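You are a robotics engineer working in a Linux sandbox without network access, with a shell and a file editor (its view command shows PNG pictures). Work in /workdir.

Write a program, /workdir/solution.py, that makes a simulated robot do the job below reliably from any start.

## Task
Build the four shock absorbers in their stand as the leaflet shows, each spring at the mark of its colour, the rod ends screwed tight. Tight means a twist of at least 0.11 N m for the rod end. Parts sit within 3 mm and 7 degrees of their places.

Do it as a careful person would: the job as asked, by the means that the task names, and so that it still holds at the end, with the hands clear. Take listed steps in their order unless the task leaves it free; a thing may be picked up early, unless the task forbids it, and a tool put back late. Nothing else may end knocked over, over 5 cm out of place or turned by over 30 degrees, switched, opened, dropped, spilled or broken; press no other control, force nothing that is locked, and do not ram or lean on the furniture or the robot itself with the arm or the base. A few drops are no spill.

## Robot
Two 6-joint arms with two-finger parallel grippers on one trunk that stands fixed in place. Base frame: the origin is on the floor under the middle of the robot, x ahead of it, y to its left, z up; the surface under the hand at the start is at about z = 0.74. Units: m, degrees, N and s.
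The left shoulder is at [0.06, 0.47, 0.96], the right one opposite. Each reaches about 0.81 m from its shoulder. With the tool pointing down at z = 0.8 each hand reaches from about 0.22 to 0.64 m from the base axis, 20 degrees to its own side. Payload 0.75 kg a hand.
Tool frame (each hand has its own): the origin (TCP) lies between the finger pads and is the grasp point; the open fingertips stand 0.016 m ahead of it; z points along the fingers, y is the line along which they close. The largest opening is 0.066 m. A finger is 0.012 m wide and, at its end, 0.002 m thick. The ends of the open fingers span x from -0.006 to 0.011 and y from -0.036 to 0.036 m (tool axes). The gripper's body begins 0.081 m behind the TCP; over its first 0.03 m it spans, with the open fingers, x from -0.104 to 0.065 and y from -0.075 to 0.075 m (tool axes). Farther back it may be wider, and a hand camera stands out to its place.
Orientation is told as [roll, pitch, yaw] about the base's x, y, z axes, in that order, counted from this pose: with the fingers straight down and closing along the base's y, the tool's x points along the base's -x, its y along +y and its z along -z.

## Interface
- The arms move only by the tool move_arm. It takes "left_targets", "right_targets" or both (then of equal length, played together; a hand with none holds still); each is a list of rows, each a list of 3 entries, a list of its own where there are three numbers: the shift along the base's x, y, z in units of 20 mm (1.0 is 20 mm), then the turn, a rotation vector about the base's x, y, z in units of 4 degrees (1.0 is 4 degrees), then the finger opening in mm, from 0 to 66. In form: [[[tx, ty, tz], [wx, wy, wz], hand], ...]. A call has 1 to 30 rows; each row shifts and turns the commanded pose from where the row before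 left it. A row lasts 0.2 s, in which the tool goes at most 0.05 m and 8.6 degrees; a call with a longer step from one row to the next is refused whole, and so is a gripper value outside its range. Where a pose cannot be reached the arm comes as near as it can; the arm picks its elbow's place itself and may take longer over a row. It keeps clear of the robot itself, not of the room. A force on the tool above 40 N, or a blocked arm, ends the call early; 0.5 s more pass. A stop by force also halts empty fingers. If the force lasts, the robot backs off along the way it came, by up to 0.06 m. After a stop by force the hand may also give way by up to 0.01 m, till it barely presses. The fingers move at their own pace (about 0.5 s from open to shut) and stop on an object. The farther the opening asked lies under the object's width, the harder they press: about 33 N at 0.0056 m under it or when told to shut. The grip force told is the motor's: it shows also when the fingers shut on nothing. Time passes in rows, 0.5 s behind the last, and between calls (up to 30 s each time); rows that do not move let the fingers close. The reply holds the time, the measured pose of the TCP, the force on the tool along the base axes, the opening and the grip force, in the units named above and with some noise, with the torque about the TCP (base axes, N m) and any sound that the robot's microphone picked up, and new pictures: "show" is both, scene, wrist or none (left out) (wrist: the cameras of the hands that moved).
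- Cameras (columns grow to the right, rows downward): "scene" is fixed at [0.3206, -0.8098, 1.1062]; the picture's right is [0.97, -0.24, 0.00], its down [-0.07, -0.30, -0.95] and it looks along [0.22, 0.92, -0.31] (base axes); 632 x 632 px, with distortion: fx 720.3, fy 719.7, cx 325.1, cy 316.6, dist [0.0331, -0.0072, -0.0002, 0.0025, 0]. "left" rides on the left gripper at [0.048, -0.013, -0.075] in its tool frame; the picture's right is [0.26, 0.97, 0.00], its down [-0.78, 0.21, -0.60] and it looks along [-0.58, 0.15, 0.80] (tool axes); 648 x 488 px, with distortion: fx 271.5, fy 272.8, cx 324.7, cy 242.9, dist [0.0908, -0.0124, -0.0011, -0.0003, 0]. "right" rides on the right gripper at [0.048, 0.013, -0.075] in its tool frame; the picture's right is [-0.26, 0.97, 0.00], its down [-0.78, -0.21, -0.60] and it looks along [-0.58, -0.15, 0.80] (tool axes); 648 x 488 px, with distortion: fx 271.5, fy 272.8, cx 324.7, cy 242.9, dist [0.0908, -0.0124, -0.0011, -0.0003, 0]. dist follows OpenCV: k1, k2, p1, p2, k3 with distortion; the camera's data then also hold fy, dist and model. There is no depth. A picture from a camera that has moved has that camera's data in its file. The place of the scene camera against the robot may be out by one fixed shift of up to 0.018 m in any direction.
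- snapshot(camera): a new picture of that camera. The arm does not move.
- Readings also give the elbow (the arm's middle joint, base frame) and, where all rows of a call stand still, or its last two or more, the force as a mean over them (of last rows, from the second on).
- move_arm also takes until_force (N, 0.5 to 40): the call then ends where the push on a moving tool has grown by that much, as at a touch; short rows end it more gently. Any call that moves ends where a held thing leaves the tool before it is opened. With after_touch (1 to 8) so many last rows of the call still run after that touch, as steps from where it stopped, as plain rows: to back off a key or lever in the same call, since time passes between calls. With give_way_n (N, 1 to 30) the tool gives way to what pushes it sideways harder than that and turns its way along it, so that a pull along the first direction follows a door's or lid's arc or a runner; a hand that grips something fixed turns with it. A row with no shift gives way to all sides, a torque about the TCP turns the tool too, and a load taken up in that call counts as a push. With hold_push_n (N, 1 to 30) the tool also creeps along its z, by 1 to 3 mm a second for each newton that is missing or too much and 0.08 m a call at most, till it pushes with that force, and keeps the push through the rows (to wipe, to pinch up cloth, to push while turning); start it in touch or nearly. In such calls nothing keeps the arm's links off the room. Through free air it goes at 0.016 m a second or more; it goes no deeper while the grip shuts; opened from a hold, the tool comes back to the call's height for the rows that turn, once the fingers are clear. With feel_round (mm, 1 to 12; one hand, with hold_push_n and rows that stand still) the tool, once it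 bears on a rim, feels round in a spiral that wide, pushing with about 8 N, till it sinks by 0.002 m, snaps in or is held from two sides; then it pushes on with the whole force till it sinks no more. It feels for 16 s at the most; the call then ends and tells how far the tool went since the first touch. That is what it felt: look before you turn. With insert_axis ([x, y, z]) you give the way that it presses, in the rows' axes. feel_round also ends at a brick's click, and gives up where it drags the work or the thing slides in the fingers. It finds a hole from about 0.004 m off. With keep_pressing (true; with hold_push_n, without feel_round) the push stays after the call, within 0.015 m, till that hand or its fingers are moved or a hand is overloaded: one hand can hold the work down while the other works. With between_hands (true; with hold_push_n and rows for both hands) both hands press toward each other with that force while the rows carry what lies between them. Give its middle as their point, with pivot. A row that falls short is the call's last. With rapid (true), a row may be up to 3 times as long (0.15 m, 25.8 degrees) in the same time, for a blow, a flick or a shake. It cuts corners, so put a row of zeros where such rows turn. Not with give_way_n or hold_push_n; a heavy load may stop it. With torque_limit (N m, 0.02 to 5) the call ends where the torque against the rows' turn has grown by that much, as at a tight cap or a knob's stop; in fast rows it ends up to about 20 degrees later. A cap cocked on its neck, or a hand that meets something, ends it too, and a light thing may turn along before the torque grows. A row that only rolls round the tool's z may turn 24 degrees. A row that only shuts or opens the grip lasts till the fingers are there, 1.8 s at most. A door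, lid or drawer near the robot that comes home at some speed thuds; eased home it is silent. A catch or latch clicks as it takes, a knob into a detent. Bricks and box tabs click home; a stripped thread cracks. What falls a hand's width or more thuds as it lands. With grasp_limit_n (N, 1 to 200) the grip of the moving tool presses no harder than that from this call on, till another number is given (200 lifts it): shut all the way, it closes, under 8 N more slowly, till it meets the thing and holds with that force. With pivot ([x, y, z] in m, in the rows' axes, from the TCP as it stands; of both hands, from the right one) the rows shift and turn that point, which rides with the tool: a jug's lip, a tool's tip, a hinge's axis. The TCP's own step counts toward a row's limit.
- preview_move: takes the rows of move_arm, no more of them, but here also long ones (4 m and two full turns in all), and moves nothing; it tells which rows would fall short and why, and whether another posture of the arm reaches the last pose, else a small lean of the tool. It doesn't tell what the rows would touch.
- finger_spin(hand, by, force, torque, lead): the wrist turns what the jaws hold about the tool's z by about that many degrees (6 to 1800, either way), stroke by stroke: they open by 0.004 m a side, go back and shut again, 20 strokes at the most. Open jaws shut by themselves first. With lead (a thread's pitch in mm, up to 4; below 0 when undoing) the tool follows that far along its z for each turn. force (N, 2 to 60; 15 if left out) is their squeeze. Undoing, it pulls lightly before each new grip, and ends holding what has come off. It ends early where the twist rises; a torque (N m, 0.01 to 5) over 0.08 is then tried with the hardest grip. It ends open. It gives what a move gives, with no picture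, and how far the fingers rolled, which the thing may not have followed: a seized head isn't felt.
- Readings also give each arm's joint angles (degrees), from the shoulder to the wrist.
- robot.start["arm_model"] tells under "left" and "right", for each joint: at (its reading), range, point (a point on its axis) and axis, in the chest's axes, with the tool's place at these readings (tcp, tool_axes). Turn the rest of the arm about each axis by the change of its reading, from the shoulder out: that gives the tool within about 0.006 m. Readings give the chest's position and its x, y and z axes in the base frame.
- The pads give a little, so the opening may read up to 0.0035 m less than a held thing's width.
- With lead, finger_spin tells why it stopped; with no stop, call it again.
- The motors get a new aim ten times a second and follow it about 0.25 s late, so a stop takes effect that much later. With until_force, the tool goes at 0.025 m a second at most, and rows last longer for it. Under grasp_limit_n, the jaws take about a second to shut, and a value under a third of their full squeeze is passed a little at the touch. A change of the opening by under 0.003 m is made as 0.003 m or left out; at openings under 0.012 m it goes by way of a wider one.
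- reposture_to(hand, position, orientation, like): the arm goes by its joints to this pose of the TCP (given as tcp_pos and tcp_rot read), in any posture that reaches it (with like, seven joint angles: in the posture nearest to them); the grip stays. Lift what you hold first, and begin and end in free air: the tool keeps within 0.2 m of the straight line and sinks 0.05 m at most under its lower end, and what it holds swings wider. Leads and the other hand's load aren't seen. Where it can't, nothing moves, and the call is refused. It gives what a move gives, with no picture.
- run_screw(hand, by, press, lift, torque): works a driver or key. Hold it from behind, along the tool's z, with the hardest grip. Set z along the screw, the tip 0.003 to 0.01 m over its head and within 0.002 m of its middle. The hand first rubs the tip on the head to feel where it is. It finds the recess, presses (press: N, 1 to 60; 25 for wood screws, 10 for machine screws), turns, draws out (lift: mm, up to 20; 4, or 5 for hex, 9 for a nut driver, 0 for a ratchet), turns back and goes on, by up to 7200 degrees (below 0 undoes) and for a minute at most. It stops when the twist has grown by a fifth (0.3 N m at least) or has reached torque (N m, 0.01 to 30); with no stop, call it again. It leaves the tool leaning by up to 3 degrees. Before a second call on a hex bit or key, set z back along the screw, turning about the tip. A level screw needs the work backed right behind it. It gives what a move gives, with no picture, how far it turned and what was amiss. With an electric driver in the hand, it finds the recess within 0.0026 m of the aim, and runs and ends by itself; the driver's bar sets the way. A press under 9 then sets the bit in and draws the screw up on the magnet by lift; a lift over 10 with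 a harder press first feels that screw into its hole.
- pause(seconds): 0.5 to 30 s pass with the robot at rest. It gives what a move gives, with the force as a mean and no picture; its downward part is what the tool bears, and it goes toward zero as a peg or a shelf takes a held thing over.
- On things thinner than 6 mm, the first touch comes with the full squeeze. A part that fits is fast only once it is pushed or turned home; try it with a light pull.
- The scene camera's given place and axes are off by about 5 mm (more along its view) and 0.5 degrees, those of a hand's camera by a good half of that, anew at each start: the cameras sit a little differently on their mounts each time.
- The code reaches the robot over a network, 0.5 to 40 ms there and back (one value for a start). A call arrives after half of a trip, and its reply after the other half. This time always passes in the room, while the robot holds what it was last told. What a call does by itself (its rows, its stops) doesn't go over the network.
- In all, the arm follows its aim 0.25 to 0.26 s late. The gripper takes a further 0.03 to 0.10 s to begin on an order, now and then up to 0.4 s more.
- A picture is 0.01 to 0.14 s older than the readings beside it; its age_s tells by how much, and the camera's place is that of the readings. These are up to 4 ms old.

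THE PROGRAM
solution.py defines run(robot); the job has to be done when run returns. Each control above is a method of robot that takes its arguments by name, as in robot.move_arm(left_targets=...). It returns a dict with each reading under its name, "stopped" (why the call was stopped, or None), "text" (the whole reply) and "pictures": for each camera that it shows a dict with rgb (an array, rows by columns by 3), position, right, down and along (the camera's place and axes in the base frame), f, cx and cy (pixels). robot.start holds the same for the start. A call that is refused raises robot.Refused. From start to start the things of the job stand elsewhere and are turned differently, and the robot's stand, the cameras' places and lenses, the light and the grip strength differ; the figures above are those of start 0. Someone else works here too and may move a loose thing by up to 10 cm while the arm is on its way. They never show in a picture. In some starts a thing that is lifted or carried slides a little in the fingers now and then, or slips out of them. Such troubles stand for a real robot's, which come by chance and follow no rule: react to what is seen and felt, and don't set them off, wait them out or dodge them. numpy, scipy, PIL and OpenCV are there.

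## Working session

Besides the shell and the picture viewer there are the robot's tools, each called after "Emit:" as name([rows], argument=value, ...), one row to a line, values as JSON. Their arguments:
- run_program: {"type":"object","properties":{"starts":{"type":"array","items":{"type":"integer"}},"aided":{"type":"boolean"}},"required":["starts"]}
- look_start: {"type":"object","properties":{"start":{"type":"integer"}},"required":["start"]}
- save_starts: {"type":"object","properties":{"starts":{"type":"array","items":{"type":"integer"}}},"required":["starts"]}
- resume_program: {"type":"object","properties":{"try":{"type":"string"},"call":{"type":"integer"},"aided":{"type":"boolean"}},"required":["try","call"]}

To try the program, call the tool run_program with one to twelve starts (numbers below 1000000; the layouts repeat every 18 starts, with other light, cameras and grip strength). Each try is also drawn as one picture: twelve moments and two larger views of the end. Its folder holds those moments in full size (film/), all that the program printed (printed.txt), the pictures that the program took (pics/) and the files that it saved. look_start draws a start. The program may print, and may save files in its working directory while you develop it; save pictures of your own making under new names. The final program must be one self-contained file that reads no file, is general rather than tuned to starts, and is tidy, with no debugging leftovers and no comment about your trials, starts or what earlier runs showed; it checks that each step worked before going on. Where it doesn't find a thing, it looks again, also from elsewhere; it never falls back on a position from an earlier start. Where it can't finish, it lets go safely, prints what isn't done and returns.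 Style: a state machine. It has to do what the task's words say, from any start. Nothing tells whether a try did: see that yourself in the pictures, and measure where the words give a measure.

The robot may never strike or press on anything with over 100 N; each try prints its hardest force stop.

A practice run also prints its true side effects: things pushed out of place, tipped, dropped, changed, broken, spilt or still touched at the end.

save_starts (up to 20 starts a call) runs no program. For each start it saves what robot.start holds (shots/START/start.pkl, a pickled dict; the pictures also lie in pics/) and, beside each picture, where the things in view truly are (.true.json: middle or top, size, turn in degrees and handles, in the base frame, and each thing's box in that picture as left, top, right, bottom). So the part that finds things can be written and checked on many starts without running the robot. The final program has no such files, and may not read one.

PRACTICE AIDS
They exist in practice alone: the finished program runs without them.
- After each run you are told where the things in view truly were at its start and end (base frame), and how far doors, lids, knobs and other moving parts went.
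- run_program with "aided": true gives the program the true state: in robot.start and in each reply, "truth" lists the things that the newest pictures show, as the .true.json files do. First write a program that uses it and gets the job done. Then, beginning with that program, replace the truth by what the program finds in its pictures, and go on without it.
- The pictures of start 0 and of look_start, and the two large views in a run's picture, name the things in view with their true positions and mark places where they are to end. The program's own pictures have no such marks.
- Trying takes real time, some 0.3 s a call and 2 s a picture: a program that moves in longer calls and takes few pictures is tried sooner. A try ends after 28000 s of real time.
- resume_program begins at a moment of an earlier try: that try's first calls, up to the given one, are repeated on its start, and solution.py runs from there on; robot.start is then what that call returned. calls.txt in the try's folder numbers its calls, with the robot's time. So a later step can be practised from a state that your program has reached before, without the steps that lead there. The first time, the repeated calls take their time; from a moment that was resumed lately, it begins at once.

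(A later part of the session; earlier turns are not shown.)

View /tmp/a.png

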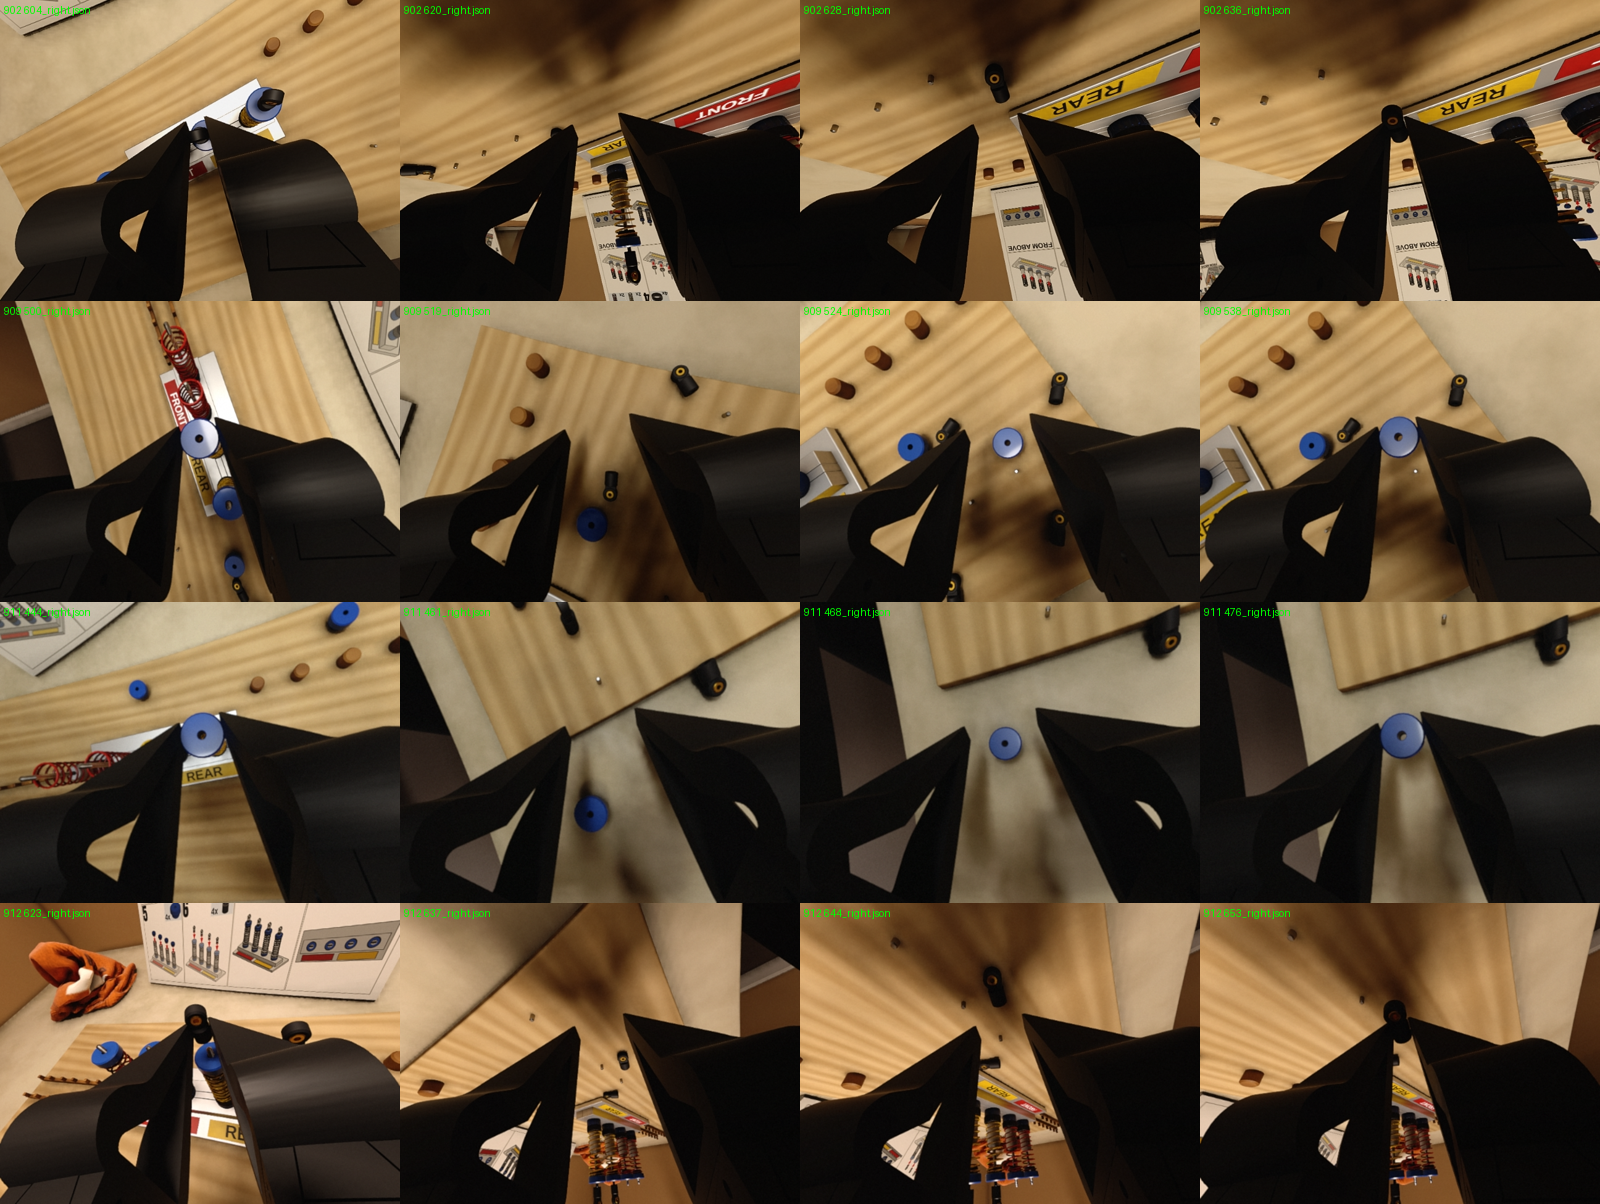

